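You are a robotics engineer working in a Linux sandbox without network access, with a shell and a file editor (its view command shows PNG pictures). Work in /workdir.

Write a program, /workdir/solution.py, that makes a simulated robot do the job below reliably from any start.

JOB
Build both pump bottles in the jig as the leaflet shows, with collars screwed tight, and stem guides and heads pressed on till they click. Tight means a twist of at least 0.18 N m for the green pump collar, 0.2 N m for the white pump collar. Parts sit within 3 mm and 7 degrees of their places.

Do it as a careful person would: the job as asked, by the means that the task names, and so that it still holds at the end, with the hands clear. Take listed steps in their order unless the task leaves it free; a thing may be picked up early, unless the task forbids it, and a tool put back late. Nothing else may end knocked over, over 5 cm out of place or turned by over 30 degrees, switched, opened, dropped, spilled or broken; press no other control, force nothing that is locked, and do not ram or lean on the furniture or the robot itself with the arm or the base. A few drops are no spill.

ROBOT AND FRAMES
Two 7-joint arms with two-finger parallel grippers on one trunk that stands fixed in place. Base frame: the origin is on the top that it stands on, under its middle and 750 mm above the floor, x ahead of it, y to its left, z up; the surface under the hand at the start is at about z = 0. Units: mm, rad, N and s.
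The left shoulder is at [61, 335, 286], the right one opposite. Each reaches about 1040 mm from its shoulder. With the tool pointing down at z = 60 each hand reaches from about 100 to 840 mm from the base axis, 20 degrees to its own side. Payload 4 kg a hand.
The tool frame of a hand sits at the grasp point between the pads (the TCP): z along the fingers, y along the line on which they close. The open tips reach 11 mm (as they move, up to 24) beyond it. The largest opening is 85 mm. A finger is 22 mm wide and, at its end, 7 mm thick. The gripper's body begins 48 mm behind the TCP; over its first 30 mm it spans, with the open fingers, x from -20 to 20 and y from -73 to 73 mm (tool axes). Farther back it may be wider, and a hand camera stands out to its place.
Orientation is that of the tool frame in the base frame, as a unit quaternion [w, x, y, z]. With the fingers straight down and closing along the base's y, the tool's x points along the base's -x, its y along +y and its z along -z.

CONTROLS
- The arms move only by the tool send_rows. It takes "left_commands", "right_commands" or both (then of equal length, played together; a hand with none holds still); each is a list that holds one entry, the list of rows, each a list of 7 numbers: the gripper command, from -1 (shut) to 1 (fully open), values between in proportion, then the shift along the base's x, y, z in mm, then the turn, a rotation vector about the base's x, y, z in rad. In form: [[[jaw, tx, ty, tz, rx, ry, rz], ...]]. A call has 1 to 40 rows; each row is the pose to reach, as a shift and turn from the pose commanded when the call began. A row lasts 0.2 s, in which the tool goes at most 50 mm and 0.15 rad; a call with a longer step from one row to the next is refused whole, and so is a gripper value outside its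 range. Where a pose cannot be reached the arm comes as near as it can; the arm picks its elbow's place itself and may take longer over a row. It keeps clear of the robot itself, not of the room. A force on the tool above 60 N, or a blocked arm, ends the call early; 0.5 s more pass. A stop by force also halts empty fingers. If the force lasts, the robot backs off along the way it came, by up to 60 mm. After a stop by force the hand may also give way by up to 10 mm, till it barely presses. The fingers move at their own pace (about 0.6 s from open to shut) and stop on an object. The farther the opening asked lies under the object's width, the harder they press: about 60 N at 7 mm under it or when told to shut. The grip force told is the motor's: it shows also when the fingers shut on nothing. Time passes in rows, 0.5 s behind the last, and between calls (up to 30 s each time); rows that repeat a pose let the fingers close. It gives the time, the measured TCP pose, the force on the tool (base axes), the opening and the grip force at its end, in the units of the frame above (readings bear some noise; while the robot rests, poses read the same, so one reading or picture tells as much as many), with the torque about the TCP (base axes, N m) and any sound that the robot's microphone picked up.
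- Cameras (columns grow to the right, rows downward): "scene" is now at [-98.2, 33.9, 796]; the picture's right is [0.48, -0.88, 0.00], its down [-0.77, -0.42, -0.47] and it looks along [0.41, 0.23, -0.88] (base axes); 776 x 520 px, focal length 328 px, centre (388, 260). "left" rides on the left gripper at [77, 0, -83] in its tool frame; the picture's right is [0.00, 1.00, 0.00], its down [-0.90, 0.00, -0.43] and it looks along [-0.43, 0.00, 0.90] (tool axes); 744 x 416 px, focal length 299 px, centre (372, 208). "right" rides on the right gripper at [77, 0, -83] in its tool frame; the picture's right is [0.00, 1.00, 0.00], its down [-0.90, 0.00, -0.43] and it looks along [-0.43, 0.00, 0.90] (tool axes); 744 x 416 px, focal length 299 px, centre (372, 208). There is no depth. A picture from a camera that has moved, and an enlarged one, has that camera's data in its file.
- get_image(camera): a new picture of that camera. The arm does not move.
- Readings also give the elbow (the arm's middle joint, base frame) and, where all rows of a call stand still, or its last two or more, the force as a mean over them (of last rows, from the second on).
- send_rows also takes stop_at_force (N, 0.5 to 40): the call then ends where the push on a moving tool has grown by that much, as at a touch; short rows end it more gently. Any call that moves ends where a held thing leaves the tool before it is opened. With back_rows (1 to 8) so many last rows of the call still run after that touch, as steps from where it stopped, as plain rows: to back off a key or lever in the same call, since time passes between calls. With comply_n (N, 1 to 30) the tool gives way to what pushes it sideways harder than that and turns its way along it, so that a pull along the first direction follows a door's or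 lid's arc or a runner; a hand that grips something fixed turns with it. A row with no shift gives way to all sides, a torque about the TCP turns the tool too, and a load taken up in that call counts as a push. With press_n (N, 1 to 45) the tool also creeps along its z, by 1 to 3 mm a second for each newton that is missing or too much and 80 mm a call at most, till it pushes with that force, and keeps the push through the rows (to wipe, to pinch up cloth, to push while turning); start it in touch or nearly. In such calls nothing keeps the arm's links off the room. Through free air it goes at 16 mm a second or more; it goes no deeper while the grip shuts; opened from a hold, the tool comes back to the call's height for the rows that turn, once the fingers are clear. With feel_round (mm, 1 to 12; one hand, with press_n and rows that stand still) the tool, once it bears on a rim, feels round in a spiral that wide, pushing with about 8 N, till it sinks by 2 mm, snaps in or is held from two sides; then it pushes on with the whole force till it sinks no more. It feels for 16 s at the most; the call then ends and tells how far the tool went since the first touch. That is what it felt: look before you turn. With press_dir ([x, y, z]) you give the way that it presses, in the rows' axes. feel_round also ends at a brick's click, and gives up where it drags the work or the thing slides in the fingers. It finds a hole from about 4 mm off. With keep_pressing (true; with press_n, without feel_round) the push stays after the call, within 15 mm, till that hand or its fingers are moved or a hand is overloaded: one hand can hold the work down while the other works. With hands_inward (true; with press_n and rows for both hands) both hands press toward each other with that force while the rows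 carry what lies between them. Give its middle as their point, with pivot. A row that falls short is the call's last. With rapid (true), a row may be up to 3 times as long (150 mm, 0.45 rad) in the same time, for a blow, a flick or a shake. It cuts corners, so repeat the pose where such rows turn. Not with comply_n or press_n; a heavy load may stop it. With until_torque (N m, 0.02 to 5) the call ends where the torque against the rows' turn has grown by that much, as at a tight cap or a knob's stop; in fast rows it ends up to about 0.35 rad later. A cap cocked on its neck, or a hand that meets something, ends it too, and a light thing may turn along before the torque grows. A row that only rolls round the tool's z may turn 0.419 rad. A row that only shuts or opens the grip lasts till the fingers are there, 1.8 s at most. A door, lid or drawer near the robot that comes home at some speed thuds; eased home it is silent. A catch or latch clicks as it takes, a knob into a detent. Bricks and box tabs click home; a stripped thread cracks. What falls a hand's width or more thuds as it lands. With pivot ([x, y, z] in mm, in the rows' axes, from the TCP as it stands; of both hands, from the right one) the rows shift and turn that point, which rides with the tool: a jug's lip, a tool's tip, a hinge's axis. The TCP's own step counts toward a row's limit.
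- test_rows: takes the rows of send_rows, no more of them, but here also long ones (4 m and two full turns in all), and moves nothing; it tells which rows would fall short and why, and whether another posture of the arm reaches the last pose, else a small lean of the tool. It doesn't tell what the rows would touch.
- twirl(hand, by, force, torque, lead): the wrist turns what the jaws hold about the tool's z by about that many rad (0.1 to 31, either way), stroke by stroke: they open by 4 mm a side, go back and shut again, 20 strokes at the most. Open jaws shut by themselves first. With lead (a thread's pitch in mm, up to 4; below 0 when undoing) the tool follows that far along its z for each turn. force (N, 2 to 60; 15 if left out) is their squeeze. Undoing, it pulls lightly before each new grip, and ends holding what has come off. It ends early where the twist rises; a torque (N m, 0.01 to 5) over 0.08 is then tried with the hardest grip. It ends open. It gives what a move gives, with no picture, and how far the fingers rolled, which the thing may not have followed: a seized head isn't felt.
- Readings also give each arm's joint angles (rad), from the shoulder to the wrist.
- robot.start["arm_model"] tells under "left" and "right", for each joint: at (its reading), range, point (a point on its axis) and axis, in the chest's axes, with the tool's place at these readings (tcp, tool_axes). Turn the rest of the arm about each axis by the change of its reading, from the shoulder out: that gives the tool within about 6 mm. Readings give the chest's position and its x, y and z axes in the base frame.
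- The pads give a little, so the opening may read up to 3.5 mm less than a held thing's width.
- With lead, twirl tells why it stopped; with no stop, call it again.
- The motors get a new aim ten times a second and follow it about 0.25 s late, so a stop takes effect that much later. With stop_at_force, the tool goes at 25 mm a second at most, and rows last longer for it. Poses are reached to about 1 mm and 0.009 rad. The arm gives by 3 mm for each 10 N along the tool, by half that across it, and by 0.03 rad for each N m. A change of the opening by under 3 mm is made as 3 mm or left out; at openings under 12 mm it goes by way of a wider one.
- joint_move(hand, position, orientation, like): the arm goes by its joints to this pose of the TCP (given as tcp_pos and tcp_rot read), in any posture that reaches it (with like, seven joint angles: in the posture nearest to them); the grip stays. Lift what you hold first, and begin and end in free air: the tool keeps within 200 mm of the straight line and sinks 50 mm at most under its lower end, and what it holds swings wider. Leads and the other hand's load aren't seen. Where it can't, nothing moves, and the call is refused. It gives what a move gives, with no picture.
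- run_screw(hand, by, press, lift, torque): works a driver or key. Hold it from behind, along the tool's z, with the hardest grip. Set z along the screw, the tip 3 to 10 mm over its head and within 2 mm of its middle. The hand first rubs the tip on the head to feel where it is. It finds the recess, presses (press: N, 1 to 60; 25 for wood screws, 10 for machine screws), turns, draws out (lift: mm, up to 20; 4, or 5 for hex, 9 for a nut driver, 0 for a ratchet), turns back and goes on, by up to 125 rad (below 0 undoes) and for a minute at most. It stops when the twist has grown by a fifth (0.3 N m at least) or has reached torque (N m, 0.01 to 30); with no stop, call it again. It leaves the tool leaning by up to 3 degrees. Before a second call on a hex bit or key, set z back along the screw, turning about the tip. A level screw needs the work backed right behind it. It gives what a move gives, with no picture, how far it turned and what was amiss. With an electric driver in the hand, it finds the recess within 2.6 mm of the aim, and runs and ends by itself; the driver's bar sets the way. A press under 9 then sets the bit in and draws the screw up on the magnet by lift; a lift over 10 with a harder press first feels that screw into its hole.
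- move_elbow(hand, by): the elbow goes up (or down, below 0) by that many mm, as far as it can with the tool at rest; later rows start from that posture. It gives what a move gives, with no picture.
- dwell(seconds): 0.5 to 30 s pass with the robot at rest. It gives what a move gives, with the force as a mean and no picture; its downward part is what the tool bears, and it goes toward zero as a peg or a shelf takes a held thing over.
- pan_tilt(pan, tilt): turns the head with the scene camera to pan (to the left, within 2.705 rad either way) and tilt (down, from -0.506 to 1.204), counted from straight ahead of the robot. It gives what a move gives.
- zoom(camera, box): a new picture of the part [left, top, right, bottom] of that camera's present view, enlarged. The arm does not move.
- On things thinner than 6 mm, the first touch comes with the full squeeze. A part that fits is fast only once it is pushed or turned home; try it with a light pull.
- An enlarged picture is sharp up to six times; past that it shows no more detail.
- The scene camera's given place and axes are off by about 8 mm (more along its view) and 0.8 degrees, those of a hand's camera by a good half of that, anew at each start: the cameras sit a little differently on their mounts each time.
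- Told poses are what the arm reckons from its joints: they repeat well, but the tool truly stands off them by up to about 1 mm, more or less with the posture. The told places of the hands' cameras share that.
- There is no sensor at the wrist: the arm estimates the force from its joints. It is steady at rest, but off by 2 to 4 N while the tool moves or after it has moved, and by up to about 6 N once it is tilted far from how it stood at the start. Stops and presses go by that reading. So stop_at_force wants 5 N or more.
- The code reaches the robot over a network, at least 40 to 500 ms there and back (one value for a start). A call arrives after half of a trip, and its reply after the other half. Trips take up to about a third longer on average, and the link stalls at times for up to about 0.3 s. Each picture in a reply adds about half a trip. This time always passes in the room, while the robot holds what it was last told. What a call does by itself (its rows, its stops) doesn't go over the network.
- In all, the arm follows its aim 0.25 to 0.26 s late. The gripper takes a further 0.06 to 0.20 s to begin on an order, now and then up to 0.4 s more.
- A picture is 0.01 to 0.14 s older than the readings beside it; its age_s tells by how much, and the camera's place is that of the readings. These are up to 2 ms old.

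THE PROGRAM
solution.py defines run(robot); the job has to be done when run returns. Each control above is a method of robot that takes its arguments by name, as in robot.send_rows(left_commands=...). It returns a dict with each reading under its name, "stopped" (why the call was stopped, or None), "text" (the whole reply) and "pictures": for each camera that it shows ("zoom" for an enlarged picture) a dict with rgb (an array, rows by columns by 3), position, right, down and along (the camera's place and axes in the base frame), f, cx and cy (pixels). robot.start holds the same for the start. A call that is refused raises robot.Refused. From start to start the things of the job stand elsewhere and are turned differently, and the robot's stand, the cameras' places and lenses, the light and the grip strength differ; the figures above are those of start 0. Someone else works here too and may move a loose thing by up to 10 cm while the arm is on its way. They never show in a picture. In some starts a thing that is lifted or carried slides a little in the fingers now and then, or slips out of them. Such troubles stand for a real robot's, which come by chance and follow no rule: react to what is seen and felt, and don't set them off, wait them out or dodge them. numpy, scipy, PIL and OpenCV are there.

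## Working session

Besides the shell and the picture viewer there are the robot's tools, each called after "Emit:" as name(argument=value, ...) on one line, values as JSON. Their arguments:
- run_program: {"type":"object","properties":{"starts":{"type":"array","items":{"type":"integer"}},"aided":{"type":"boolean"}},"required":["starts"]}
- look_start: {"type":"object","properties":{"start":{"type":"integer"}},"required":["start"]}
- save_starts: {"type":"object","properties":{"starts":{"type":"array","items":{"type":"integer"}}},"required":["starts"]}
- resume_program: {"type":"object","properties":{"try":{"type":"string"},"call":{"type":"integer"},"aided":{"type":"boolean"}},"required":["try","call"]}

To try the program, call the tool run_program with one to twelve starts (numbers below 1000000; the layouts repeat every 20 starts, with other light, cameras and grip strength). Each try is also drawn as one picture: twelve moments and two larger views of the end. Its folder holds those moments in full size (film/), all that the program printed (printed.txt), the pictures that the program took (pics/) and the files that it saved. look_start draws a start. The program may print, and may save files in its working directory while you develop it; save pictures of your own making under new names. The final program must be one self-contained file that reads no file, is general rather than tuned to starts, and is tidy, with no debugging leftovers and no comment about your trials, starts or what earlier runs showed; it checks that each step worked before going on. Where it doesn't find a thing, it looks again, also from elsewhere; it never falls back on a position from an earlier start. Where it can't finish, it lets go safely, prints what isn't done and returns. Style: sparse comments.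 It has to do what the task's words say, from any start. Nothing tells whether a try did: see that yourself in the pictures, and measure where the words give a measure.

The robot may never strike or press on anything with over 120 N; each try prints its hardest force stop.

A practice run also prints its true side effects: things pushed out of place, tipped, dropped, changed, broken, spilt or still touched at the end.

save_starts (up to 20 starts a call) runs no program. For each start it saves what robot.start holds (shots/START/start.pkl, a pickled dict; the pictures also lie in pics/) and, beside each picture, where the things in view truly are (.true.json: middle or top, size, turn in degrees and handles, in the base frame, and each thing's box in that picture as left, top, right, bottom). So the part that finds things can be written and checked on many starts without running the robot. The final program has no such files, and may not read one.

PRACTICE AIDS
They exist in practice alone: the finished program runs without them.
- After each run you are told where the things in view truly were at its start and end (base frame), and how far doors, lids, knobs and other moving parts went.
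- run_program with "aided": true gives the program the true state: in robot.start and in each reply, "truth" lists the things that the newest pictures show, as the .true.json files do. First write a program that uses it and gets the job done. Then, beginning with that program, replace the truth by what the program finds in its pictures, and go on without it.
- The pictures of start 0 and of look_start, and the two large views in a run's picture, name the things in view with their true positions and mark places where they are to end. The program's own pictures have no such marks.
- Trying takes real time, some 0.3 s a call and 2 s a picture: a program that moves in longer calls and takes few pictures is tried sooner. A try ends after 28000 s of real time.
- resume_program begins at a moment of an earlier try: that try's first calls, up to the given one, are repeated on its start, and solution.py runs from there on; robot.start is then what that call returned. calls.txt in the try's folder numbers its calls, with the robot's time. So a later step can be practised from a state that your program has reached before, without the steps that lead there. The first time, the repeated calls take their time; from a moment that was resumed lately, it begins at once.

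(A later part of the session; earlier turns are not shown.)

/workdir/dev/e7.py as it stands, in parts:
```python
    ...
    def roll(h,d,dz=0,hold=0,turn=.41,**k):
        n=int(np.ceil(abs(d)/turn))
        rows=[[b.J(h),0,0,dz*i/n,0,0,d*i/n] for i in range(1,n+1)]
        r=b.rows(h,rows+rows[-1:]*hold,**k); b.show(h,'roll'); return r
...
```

View /workdir/tmp/a.png

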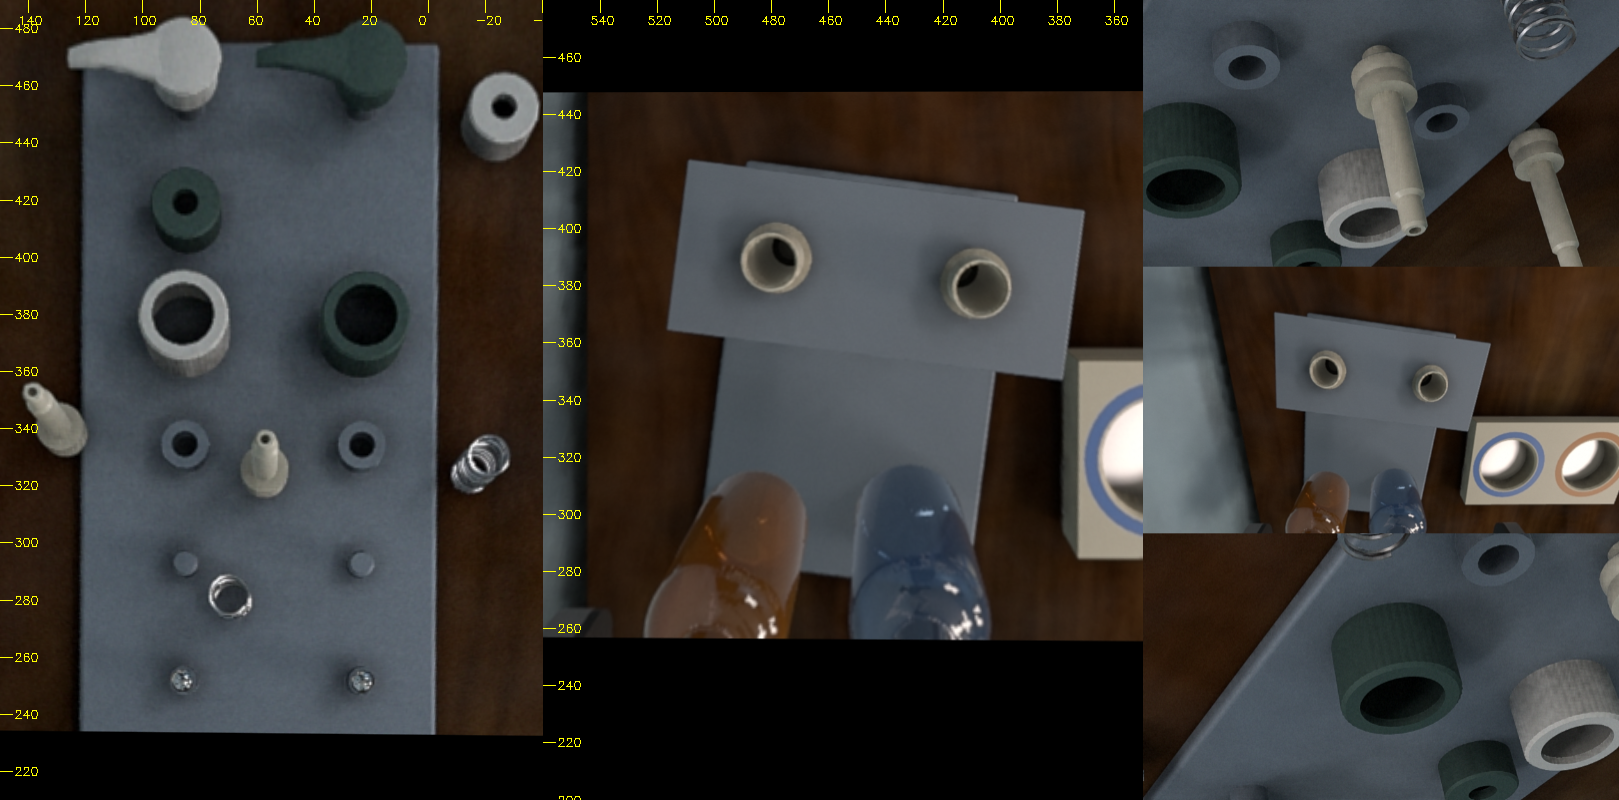

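```bash
cd /workdir
mkdir -p src; df -h /workdir | tail -1
cat > src/a_geom.py <<'E'
"""Builds both pump bottles in the jig, following the leaflet."""
import itertools

import cv2
import numpy as np
from scipy import ndimage
from scipy.optimize import least_squares
from scipy.spatial.transform import Rotation

UP = np.array([0., 0., 1.])


class Trouble(Exception):
    """A step did not go as planned."""


# ---------------------------------------------------------------- geometry

def vec(*values):
    return np.array(values, float)


def norm(v):
    return np.linalg.norm(v, axis=-1)


def unit(v):
    return v / np.maximum(norm(v), 1e-9)[..., None]


def heading(angle):
    return np.stack([np.cos(angle), np.sin(angle), 0 * np.asarray(angle)], -1)


def turn(rotvec):
    rotvec = np.asarray(rotvec, float)
    return Rotation.from_rotvec(rotvec.reshape(-1, 3)).as_matrix().reshape(rotvec.shape + (3,))


def about(axis, angle):
    return turn(np.asarray(angle, float)[..., None] * np.eye(3)[axis])


def rotvec(R):
    return Rotation.from_matrix(R).as_rotvec()


def swing(a, b):
    """The smallest turn that takes direction a to direction b."""
    cross = np.cross(a, b)
    return turn(unit(cross + 1e-7 * vec(1, 0, 0)) * np.arctan2(norm(cross), (a * b).sum(-1))[..., None])


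def lean(axis):
    return np.arccos(np.clip(axis[..., 2], -1, 1))


def wrap(angle):
    return (angle + np.pi) % (2 * np.pi) - np.pi


def grid(*axes):
    return np.stack(np.meshgrid(*axes, indexing='ij'), -1).astype(float)


def apply(R, v):
    return (R @ v[..., None])[..., 0]


def outside(q):
    return norm(np.maximum(q, 0)) + np.minimum(q.max(-1), 0)


class Box:
    def __init__(self, centre, R, half):
        self.centre, self.R, self.half = centre, R, vec(*half)
        self.size = norm(self.half)

    def distance(self, X):
        return outside(abs((X - self.centre) @ self.R) - self.half)

    def hides(self, eye, X):
        """Whether the box lies between the eye and each point."""
        start, ray = (eye - self.centre) @ self.R, (X - eye) @ self.R + 1e-9
        a, b = (-self.half - start) / ray, (self.half - start) / ray
        return np.maximum(np.minimum(a, b).max(-1), 0) < np.minimum(np.maximum(a, b).min(-1), 1)


class Rod:
    """A cylinder from a to b, grown all round by pad."""

    def __init__(self, a, b, radius, pad=0.):
        self.centre, self.axis, self.half = (a + b) / 2, unit(b - a), norm(b - a) / 2
        self.radius, self.pad = radius, pad
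        self.size = np.hypot(self.half, radius) + pad

    def distance(self, X):
        d = X - self.centre
        along = d @ self.axis
        across = np.sqrt(np.maximum((d * d).sum(-1) - along ** 2, 0))
        return outside(np.stack([across - self.radius, abs(along) - self.half], -1)) - self.pad


def clearance(X, radii, solids, cap=25.):
    """Least distance of each set of spheres (..., n, 3) from the solids."""
    flat, r = X.reshape(-1, 3), np.broadcast_to(radii, X.shape[:-1]).ravel()
    least = np.full(len(flat), cap)
    square = (flat * flat).sum(1)
    for s in solids:
        near = np.flatnonzero(square - 2 * flat @ s.centre + s.centre @ s.centre < (s.size + r + cap) ** 2)
        least[near] = np.minimum(least[near], s.distance(flat[near]) - r[near])
    return least.reshape(X.shape[:-1]).min(-1)


# ---------------------------------------------------------------- the arms' shape and reach

UPPER_ARM, FOREARM, HAND = 420.8, 314.4, 309.5
SHOULDER = {'left': vec(60, 330, 285.8), 'right': vec(60, -330, 285.8)}
JOINT_SIGNS = {'left': vec(-1, 1, 1, 1, 1, 1, 1), 'right': vec(1, 1, -1, 1, -1, 1, -1)}
PAD_HALF = 11.


def tip_reach(gap):
    return np.sqrt(57.15 ** 2 - (gap / 2 - 5.85) ** 2) - 32.85


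def finger_points(gap):
    tip = tip_reach(gap)
    section = [(0, 0), (7, 0), (0, 8), (7, 8), (14, 8), (0, 18), (14, 18), (0, 28), (14, 28)]
    return np.array([(x, side * (gap / 2 + y), tip - z)
                     for x in (-PAD_HALF, -4, 4, PAD_HALF) for side in (-1, 1) for y, z in section])


def hand_spheres(gap):
    """Centres in the tool frame and radii, margins included."""
    link, knuckle = vec(gap / 2 + 19, tip_reach(gap) - 48), vec(48 + gap / 12, -66 - gap / 5)
    paired = [(0, *link, 20), (0, *(link + knuckle) / 2, 21), (0, *knuckle, 23), (0, 12, -68, 25), (58, 22, -145, 31)]
    single = [(0, 0, -105, 44), (0, 0, -145, 44), (-41, 0, -92, 27), (-41, 0, -112, 27), (77, 0, -94, 30)]
    single += [(0, 0, -z, 50) for z in (190, 230, 270, HAND)]
    rows = np.array(single + paired + [(x, -y, z, r) for x, y, z, r in paired])
    return rows[:, :3], rows[:, 3]


def arm_spheres(side, elbow, wrist):
    upper = [SHOULDER[side] + f * (elbow - SHOULDER[side]) for f in (.4, .6, .8, 1)]
    lower = [elbow + f * (wrist - elbow) for f in (.25, .5, .75)]
    return np.stack(upper + lower, -2), vec(55, 55, 60, 68, 58, 50, 50)


def forward(side, u):
    """Tool place, tool axes, elbow and wrist for joint angles u."""
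    upper = about(2, u[..., 0]) @ about(1, u[..., 1])
    lower = upper @ about(2, u[..., 2]) @ about(1, u[..., 3])
    R = lower @ about(2, u[..., 4]) @ about(1, u[..., 5]) @ about(2, u[..., 6] - np.pi)
    elbow = SHOULDER[side] + UPPER_ARM * upper[..., 2]
    wrist = elbow + FOREARM * lower[..., 2]
    return wrist + HAND * R[..., 2], R, elbow, wrist


def inverse(side, p, R, swivel):
    """Joint angles with the elbow swung to the left by swivel, and the margin to the arm's limits in mm."""
    w = p - HAND * R[..., 2] - SHOULDER[side]
    d = norm(w)
    along = (d * d + UPPER_ARM ** 2 - FOREARM ** 2) / (2 * d)
    out = np.sqrt(np.maximum(UPPER_ARM ** 2 - along ** 2, 1))
    left = unit(np.cross(UP, w))
    e = along[..., None] * unit(w) + out[..., None] * (np.cos(swivel) * np.cross(unit(w), left) + np.sin(swivel) * left)
    back = np.where((unit(e[..., :2]) * unit(w[..., :2])).sum(-1) < -.3, -1, 1)
    u1, u2 = np.arctan2(back * e[..., 1], back * e[..., 0]), back * lean(unit(e))
    upper = about(2, u1) @ about(1, u2)
    f = unit(apply(upper.swapaxes(-1, -2), w - e))
    u3, u4 = np.arctan2(f[..., 1], f[..., 0]), lean(f)
    M = (upper @ about(2, u3) @ about(1, u4)).swapaxes(-1, -2) @ R @ about(2, np.pi)
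    flip = np.where(abs(np.arctan2(M[..., 1, 2], M[..., 0, 2])) > 2.2, -1, 1)
    u5, u6 = np.arctan2(flip * M[..., 1, 2], flip * M[..., 0, 2]), flip * lean(M[..., 2])
    u7 = np.arctan2(flip * M[..., 2, 1], -flip * M[..., 2, 0])
    u = np.stack([u1, u2, u3, u4, u5, u6, u7], -1)
    joints = (vec(2.6, 2.1, 2.6, 9, 2.6, 1.95, 2.9) - abs(u)).min(-1)
    return u, np.minimum.reduce([d - 246, 730 - d, 100 * joints, 100 * (abs(u6) - .2)])
E
cat > src/b_view.py <<'E'


# ---------------------------------------------------------------- pictures

class View:
    """A picture with its camera's corrected place and axes."""

    def __init__(self, picture, correction=np.zeros(6)):
        self.rgb = np.asarray(picture['rgb'])
        self.height, self.width = self.rgb.shape[:2]
        self.f = picture['f']
        self.middle = vec(picture['cx'] - .5, picture['cy'] - .5)
        axes = np.stack([picture['right'], picture['down'], picture['along']], 1)
        self.told = vec(*picture['position']), Rotation.from_matrix(axes).as_matrix()
        self.correct(correction)

    def correct(self, correction):
        place, axes = self.told
        self.eye, self.axes = place + axes @ correction[:3], axes @ turn(correction[3:] / 100)

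    def project(self, X):
        q = (X - self.eye) @ self.axes
        return q[..., :2] / np.maximum(q[..., 2:], 1) * self.f + self.middle

    def scale(self, X):
        """Pixels to the millimetre at X."""
        return self.f / np.maximum((X - self.eye) @ self.axes[:, 2], 1)

    def on_plane(self, uv, z):
        ray = np.concatenate([(uv - self.middle) / self.f, np.ones(uv.shape[:-1] + (1,))], -1) @ self.axes.T
        return self.eye + ray * ((z - self.eye[2]) / ray[..., 2:])

    def shows(self, uv, border=3):
        return ((uv > border) & (uv < vec(self.width, self.height) - 1 - border)).all(-1)

    def rectified(self, X):
        return sample(self.rgb, self.project(X)).astype(np.float32)


def sample(image, uv):
    flat = uv.reshape(-1, 2).astype(np.float32)
    count = len(flat)
    flat = np.pad(flat, ((0, -count % 512), (0, 0))).reshape(-1, 512, 2)
    values = cv2.remap(image, flat, None, cv2.INTER_LINEAR, borderMode=cv2.BORDER_REPLICATE)
    return values.reshape(-1, *image.shape[2:])[:count].reshape(uv.shape[:-1] + image.shape[2:])


def tones(rgb):
    """Log brightness, redness and blueness."""
    r, g, b = np.moveaxis(np.log(rgb.astype(np.float32) + 8), -1, 0)
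    return np.stack([(r + g + b) / 3, r - g, b - g], -1)


def peak_offset(values, index):
    rows = np.arange(len(values))
    index = np.clip(index, 1, values.shape[1] - 2)
    a, b, c = (values[rows, index + k] for k in (-1, 0, 1))
    return index + np.clip(.5 * (a - c) / np.minimum(a - 2 * b + c, -1e-9), -1, 1)


# ---------------------------------------------------------------- the jig and the room round it

JIG_TOP, RING_RADIUS, SOCKET_SPACING = 32., 40., 94.


def find_rings(view, centre, reach, step):
    """Rough centres of the blue and the orange ring, or None."""
    span = np.arange(-reach, reach, step)
    X = grid(centre[0] + span, centre[1] + span, [JIG_TOP])[:, :, 0]
    rgb = view.rectified(X)
    blue = (rgb[..., 2] - rgb[..., 0]) / (rgb.sum(-1) + 30) * view.shows(view.project(X))
    radius = norm(grid(*[np.arange(-(48 // step), 48 // step + 1) * step] * 2))
    band, round_it = (abs(radius - 36.5) < 3), (abs(radius - 44) < 2.5) | (abs(radius - 29.5) < 2)
    kernel = (band / band.sum() - round_it / round_it.sum()).astype(np.float32)
    response = cv2.filter2D(blue.astype(np.float32), -1, kernel)

    def peaks(r):
        at = np.argwhere((r == ndimage.maximum_filter(r, 7)) & (r > .025))
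        return [(r[i, j], X[i, j]) for i, j in at]
    pairs = [(min(a, b), A, B) for a, A in peaks(response) for b, B in peaks(-response)
             if abs(norm(A - B) - SOCKET_SPACING) < 7]
    return np.array(max(pairs, key=lambda pair: pair[0])[1:]) if pairs else None


def ring_edge(view, centre, reach=3.):
    """Pixels on the outer edge of a coloured ring."""
    rays, radii = heading(np.linspace(0, 2 * np.pi, 90, endpoint=False)), RING_RADIUS + np.linspace(-reach, reach, 61)
    bright = view.rectified(centre + rays[:, None] * radii[:, None]).sum(-1)
    slope = ndimage.gaussian_filter1d(bright, 3, axis=1, order=1, mode='nearest')
    best = slope.argmax(1)
    uv = view.project(centre + rays * np.interp(peak_offset(slope, best), np.arange(61), radii)[:, None])
    strength = slope.max(1)
    return uv[view.shows(uv) & (strength > .5 * np.median(strength)) & (best > 2) & (best < 58)]


def fit_rings(views, rough, correction=None):
    """Socket centres from the rings' edges; without a correction given, the camera's is fitted too."""
    edges = [[ring_edge(view, c) for c in centres] for view, centres in zip(views, rough)]
    blue, orange = np.mean(rough, 0)
    start = [*(blue + orange)[:2] / 2, np.arctan2(*(blue - orange)[1::-1]), RING_RADIUS]

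    def sockets(x):
        return vec(x[0], x[1], JIG_TOP) + np.outer([.5, -.5], SOCKET_SPACING * heading(x[2]))

    def misfit(x):
        parts = [x[4:] / vec(20, 20, 20, 4, 4, 4) if correction is None else []]
        for view, rings in zip(views, edges):
            view.correct(x[4:] if correction is None else correction)
            parts += [norm(view.on_plane(uv, JIG_TOP) - c) - x[3] for uv, c in zip(rings, sockets(x))]
        return np.concatenate(parts)
    x = np.array(start + [0.] * (6 if correction is None else 0))
    for scale in (2., .15):
        x = least_squares(misfit, x, loss='soft_l1', f_scale=scale).x
    return sockets(x), x[4:], np.median(abs(misfit(x)))


def best_border(view, score, origins, directions, length):
    """Of the given lines on the table, the one across which score rises most (toward the line's left)."""
    along = np.linspace(*length, 60)[:, None]
    best = -np.inf, None, None
    for direction in directions:
        left = np.cross(UP, direction)
        line = origins[:, None, None] + (along * direction)[:, None] + vec(-11, -5, 5, 11)[:, None] * left
        values = score(tones(view.rectified(line)))
        rise = np.maximum(values[..., 2:].min(-1) - values[..., :2].max(-1), 0).mean(1)
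        rise = ndimage.gaussian_filter1d(rise, 1.5)
        best = max(best, (rise.max(), origins[rise.argmax()], left), key=lambda b: b[0])
    return best


def room_borders(view, jig):
    """The foot lines of the wall and of the leaflet, each as a point and the way into it."""
    def not_wood(t):
        return 1 - np.clip((t[..., 1] - t[..., 2] - .3) / .2, 0, 1)
    foot = vec(jig[0], jig[1], 0)
    wall = best_border(view, not_wood, foot + np.outer(np.arange(250, 600, 2), [0, 1, 0]),
                       heading(np.radians(np.arange(-4, 5))), (100, 480))
    leaflet = best_border(view, lambda t: not_wood(t) * (t[..., 0] > 4.2), foot + np.outer(np.arange(150, 450, 2), [1, 0, 0]),
                          heading(np.radians(np.arange(-110, -69, 2))), (-90, 230))
    return wall, leaflet
E
cat > tmp/t1.py <<'E'
import pickle,time
exec(open('src/a_geom.py').read()+open('src/b_view.py').read())
np.set_printoptions(precision=2,suppress=True,linewidth=200)
for i in range(20):
    st=pickle.load(open(f'shots/{i}/start.pkl','rb')); v=View(st['pictures']['scene']); t=time.time()
    r=find_rings(v,vec(300,100,0),500,2.); J=r.mean(0)
    w,l=room_borders(v,J)
    print(i,r[:,:2].ravel(),'wall %.2f'%w[0],w[1][1]-r[0,1],w[2][:2],'leaf %.2f'%l[0],l[1][0],l[2][:2],round(time.time()-t,2), [round(st['pictures'][k]['f'],1) for k in st['pictures']])
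    for h in SHOULDER:
        q=Rotation.from_quat(np.roll(st[h+'_tcp_rot'],-1)).as_matrix(); u=vec(*st[h+'_joint angles'])*JOINT_SIGNS[h]; p,R,E,W=forward(h,u); vv=View(st['pictures'][h])
        if i<3: print('   ',p-st[h+'_tcp_pos'],norm(rotvec(R@q.T)),E-st[h+'_elbow'],q.T@(vv.eye-st[h+'_tcp_pos']),rotvec(q.T@vv.axes))
u=np.random.uniform(-1,1,(5,7))+[0,1,0,1.3,0,1,0]; p,R,E,W=forward('left',u); u2,m=inverse('left',p,R,.3); p2,R2,_,_=forward('left',u2); print(abs(p-p2).max(),abs(R-R2).max(),m)
L=pickle.load(open('runs/003_start19/log.pkl','rb'))
for tag in('calL','calR'):
    V=[View(l['pic']) for l in L if l['tag']==tag]; ro=[find_rings(v,vec(278,250,0),130,1.) for v in V]; k=[i for i in range(len(V)) if ro[i] is not None]
    t=time.time(); print(k,*fit_rings([V[i] for i in k],[ro[i] for i in k]),time.time()-t)
E
python tmp/t1.py
```

```text
/dev/vda        252G  1.9G   80G   3% /
0 [178. 308. 178. 214.] wall 0.68 297.0 [0. 1.] leaf 0.89 398.0 [1.   0.07] 0.89 [327.8, 298.6, 298.6]
    [-6.15 -0.13  1.55] 0.00176982050771665 [-2.99 -5.84  0.83] [ 75.96  -0.62 -82.65] [-0.35 -0.35  1.54]
    [ 1.28 -1.05 -0.52] 0.002510060970834975 [-3.91  3.59 -0.24] [ 75.    0.8 -83.2] [-0.35 -0.35  1.54]
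1 [282. 318. 280. 222.] wall 0.63 312.0 [0. 1.] leaf 0.89 617.0 [ 0.97 -0.24] 0.97 [377.8, 298.6, 298.6]
    [-5.67  0.05  0.56] 0.001174498507361821 [-1.89 -6.25  0.25] [ 76.6    1.11 -82.7 ] [-0.35 -0.35  1.54]
    [ 0.91 -1.04  0.12] 0.0015324727148950223 [-4.35  4.08 -0.05] [ 77.9    1.27 -83.2 ] [-0.35 -0.35  1.54]
2 [266. 294. 266. 200.] wall 0.46 285.0 [-0.03  1.  ] leaf 0.81 488.0 [ 1.   -0.03] 0.76 [370.7, 298.6, 298.6]
    [-9.9  -0.04  2.54] 0.0016805554257265682 [-6.4  -5.79  1.2 ] [ 77.87   0.13 -82.64] [-0.35 -0.35  1.54]
    [ 1.49 -0.9   0.18] 0.00133818711537858 [-4.28  3.    0.21] [ 77.6   -0.78 -83.3 ] [-0.35 -0.35  1.54]
3 [228. 346. 228. 252.] wall 0.58 299.0 [0. 1.] leaf 0.89 570.0 [ 0.98 -0.21] 0.83 [370.9, 298.6, 298.6]
4 [288. 306. 288. 210.] wall 0.57 310.0 [0. 1.] leaf 0.84 558.0 [ 1.   -0.07] 0.72 [338.9, 298.6, 298.6]
5 [226. 194. 224. 100.] wall 0.59 301.0 [0.02 1.  ] leaf 0.82 497.0 [ 0.98 -0.17] 0.69 [337.0, 298.6, 298.6]
6 [266. 298. 264. 204.] wall 0.40 307.0 [0.03 1.  ] leaf 0.88 575.0 [ 0.96 -0.28] 0.69 [336.4, 298.6, 298.6]
7 [230. 294. 230. 202.] wall 0.65 296.0 [-0.02  1.  ] leaf 0.89 470.0 [0.98 0.21] 0.78 [394.3, 298.6, 298.6]
8 [280. 294. 280. 200.] wall 0.46 295.0 [-0.02  1.  ] leaf 0.88 584.0 [0.99 0.14] 0.94 [302.6, 298.6, 298.6]
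9 [270. 298. 270. 206.] wall 0.53 296.0 [0. 1.] leaf 0.85 528.0 [ 1.   -0.03] 0.86 [344.2, 298.6, 298.6]
10 [278. 344. 278. 250.] wall 0.46 303.0 [0.02 1.  ] leaf 0.90 568.0 [0.97 0.24] 0.7 [344.2, 298.6, 298.6]
11 [266. 304. 268. 210.] wall 0.57 301.0 [-0.02  1.  ] leaf 0.87 511.0 [0.99 0.1 ] 0.79 [327.9, 298.6, 298.6]
12 [178. 306. 178. 212.] wall 0.60 309.0 [0.02 1.  ] leaf 0.76 410.0 [0.97 0.24] 0.95 [293.0, 298.6, 298.6]
13 [282. 314. 284. 220.] wall 0.60 303.0 [-0.03  1.  ] leaf 0.75 539.0 [ 0.99 -0.1 ] 0.72 [386.3, 298.6, 298.6]
14 [276. 284. 274. 190.] wall 0.59 293.0 [0. 1.] leaf 0.87 573.0 [1.   0.07] 0.86 [357.1, 298.6, 298.6]
15 [278. 306. 276. 212.] wall 0.69 303.0 [0.02 1.  ] leaf 0.85 535.0 [ 0.98 -0.17] 1.11 [314.4, 298.6, 298.6]
16 [282. 298. 280. 204.] wall 0.41 301.0 [0. 1.] leaf 0.91 579.0 [1. 0.] 1.21 [391.9, 298.6, 298.6]
17 [294. 296. 292. 202.] wall 0.53 299.0 [0. 1.] leaf 0.86 559.0 [ 1.   -0.03] 0.94 [336.0, 298.6, 298.6]
18 [272. 294. 272. 202.] wall 0.49 292.0 [0. 1.] leaf 0.87 568.0 [ 1.   -0.03] 0.92 [355.8, 298.6, 298.6]
19 [266. 302. 268. 208.] wall 0.61 297.0 [0. 1.] leaf 0.87 557.0 [1. 0.] 0.94 [340.5, 298.6, 298.6]
2.8421709430404007e-13 5.551115123125783e-16 [ 7.27 14.39 20.56 20.21  9.13]
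[0, 1, 2, 3, 4, 5, 6, 7, 8, 9, 10] [[277.63 296.9   32.  ]
 [277.53 202.9   32.  ]] [-1.3   4.73 -1.01 -0.06  0.72  0.55] 0.14694934633697443 0.10555171966552734
[0, 1, 2, 3, 4, 5, 6, 7, 8, 9, 10] [[278.44 296.8   32.  ]
 [278.16 202.8   32.  ]] [-0.4   0.26 -2.37  0.14 -1.21  0.28] 0.12141216348878459 0.0984506607055664
```

```bash
cd /workdir; ls -la . src dev tmp | head -120
```

```text
.:
total 56
drwxr-xr-x 10 agent agent 4096 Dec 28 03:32 .
drwxr-xr-x 22 root  root  4096 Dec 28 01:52 ..
drwxr-xr-x  2 agent agent 4096 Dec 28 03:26 __pycache__
drwxr-xr-x  2 agent agent 4096 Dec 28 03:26 dev
drwxr-xr-x  2 agent agent 4096 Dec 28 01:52 pics
drwxr-xr-x 27 agent agent 4096 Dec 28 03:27 runs
drwxr-xr-x 22 agent agent 4096 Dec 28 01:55 shots
-rw-r--r--  1 agent agent 7755 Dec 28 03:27 solution.py
drwxr-xr-x  2 agent agent 4096 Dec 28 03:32 src
drwxr-xr-x  3 agent agent 4096 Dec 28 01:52 start0
drwxr-xr-x  2 agent agent 4096 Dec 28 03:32 tmp

dev:
total 52
drwxr-xr-x  2 agent agent 4096 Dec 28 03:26 .
drwxr-xr-x 10 agent agent 4096 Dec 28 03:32 ..
-rw-r--r--  1 agent agent 3739 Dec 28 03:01 base.py
-rw-r--r--  1 agent agent 1584 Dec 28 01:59 e1.py
-rw-r--r--  1 agent agent 1741 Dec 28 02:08 e2.py
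-rw-r--r--  1 agent agent  959 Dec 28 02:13 e3.py
-rw-r--r--  1 agent agent 1214 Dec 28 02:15 e4.py
-rw-r--r--  1 agent agent  982 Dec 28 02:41 e5.py
-rw-r--r--  1 agent agent 1304 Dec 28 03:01 e6.py
-rw-r--r--  1 agent agent 1924 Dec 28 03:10 e7.py
-rw-r--r--  1 agent agent  949 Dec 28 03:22 e8.py
-rw-r--r--  1 agent agent  649 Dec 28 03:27 e9.py
-rw-r--r--  1 agent agent 3367 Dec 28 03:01 kin.py

src:
total 24
drwxr-xr-x  2 agent agent 4096 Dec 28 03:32 .
drwxr-xr-x 10 agent agent 4096 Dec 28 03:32 ..
-rw-r--r--  1 agent agent 6562 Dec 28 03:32 a_geom.py
-rw-r--r--  1 agent agent 6549 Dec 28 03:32 b_view.py

tmp:
total 16728
drwxr-xr-x  2 agent agent    4096 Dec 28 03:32 .
drwxr-xr-x 10 agent agent    4096 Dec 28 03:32 ..
-rw-r--r--  1 agent agent 1261099 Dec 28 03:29 a.png
-rw-r--r--  1 agent agent   13972 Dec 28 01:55 all.txt
-rw-r--r--  1 agent agent 1873722 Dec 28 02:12 b.png
-rw-r--r--  1 agent agent 2279515 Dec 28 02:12 c.png
-rw-r--r--  1 agent agent    2782 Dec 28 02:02 cal.py
-rw-r--r--  1 agent agent     964 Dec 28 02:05 col.py
-rw-r--r--  1 agent agent     782 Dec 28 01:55 dump.py
-rw-r--r--  1 agent agent    1374 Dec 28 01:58 m.py
-rw-r--r--  1 agent agent     578 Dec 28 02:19 mont.py
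-rw-r--r--  1 agent agent     174 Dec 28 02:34 o.sh
-rw-r--r--  1 agent agent    1727 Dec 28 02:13 prof.py
-rw-r--r--  1 agent agent     886 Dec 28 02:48 rect.py
-rw-r--r--  1 agent agent 2363988 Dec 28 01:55 sc0.png
-rw-r--r--  1 agent agent 2286746 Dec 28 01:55 sc1.png
-rw-r--r--  1 agent agent 2290720 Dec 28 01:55 sc2.png
-rw-r--r--  1 agent agent 2345637 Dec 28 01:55 sc3.png
-rw-r--r--  1 agent agent 2345150 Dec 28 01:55 sc4.png
-rw-r--r--  1 agent agent    1238 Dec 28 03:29 t.py
-rw-r--r--  1 agent agent    1362 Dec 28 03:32 t1.py
```

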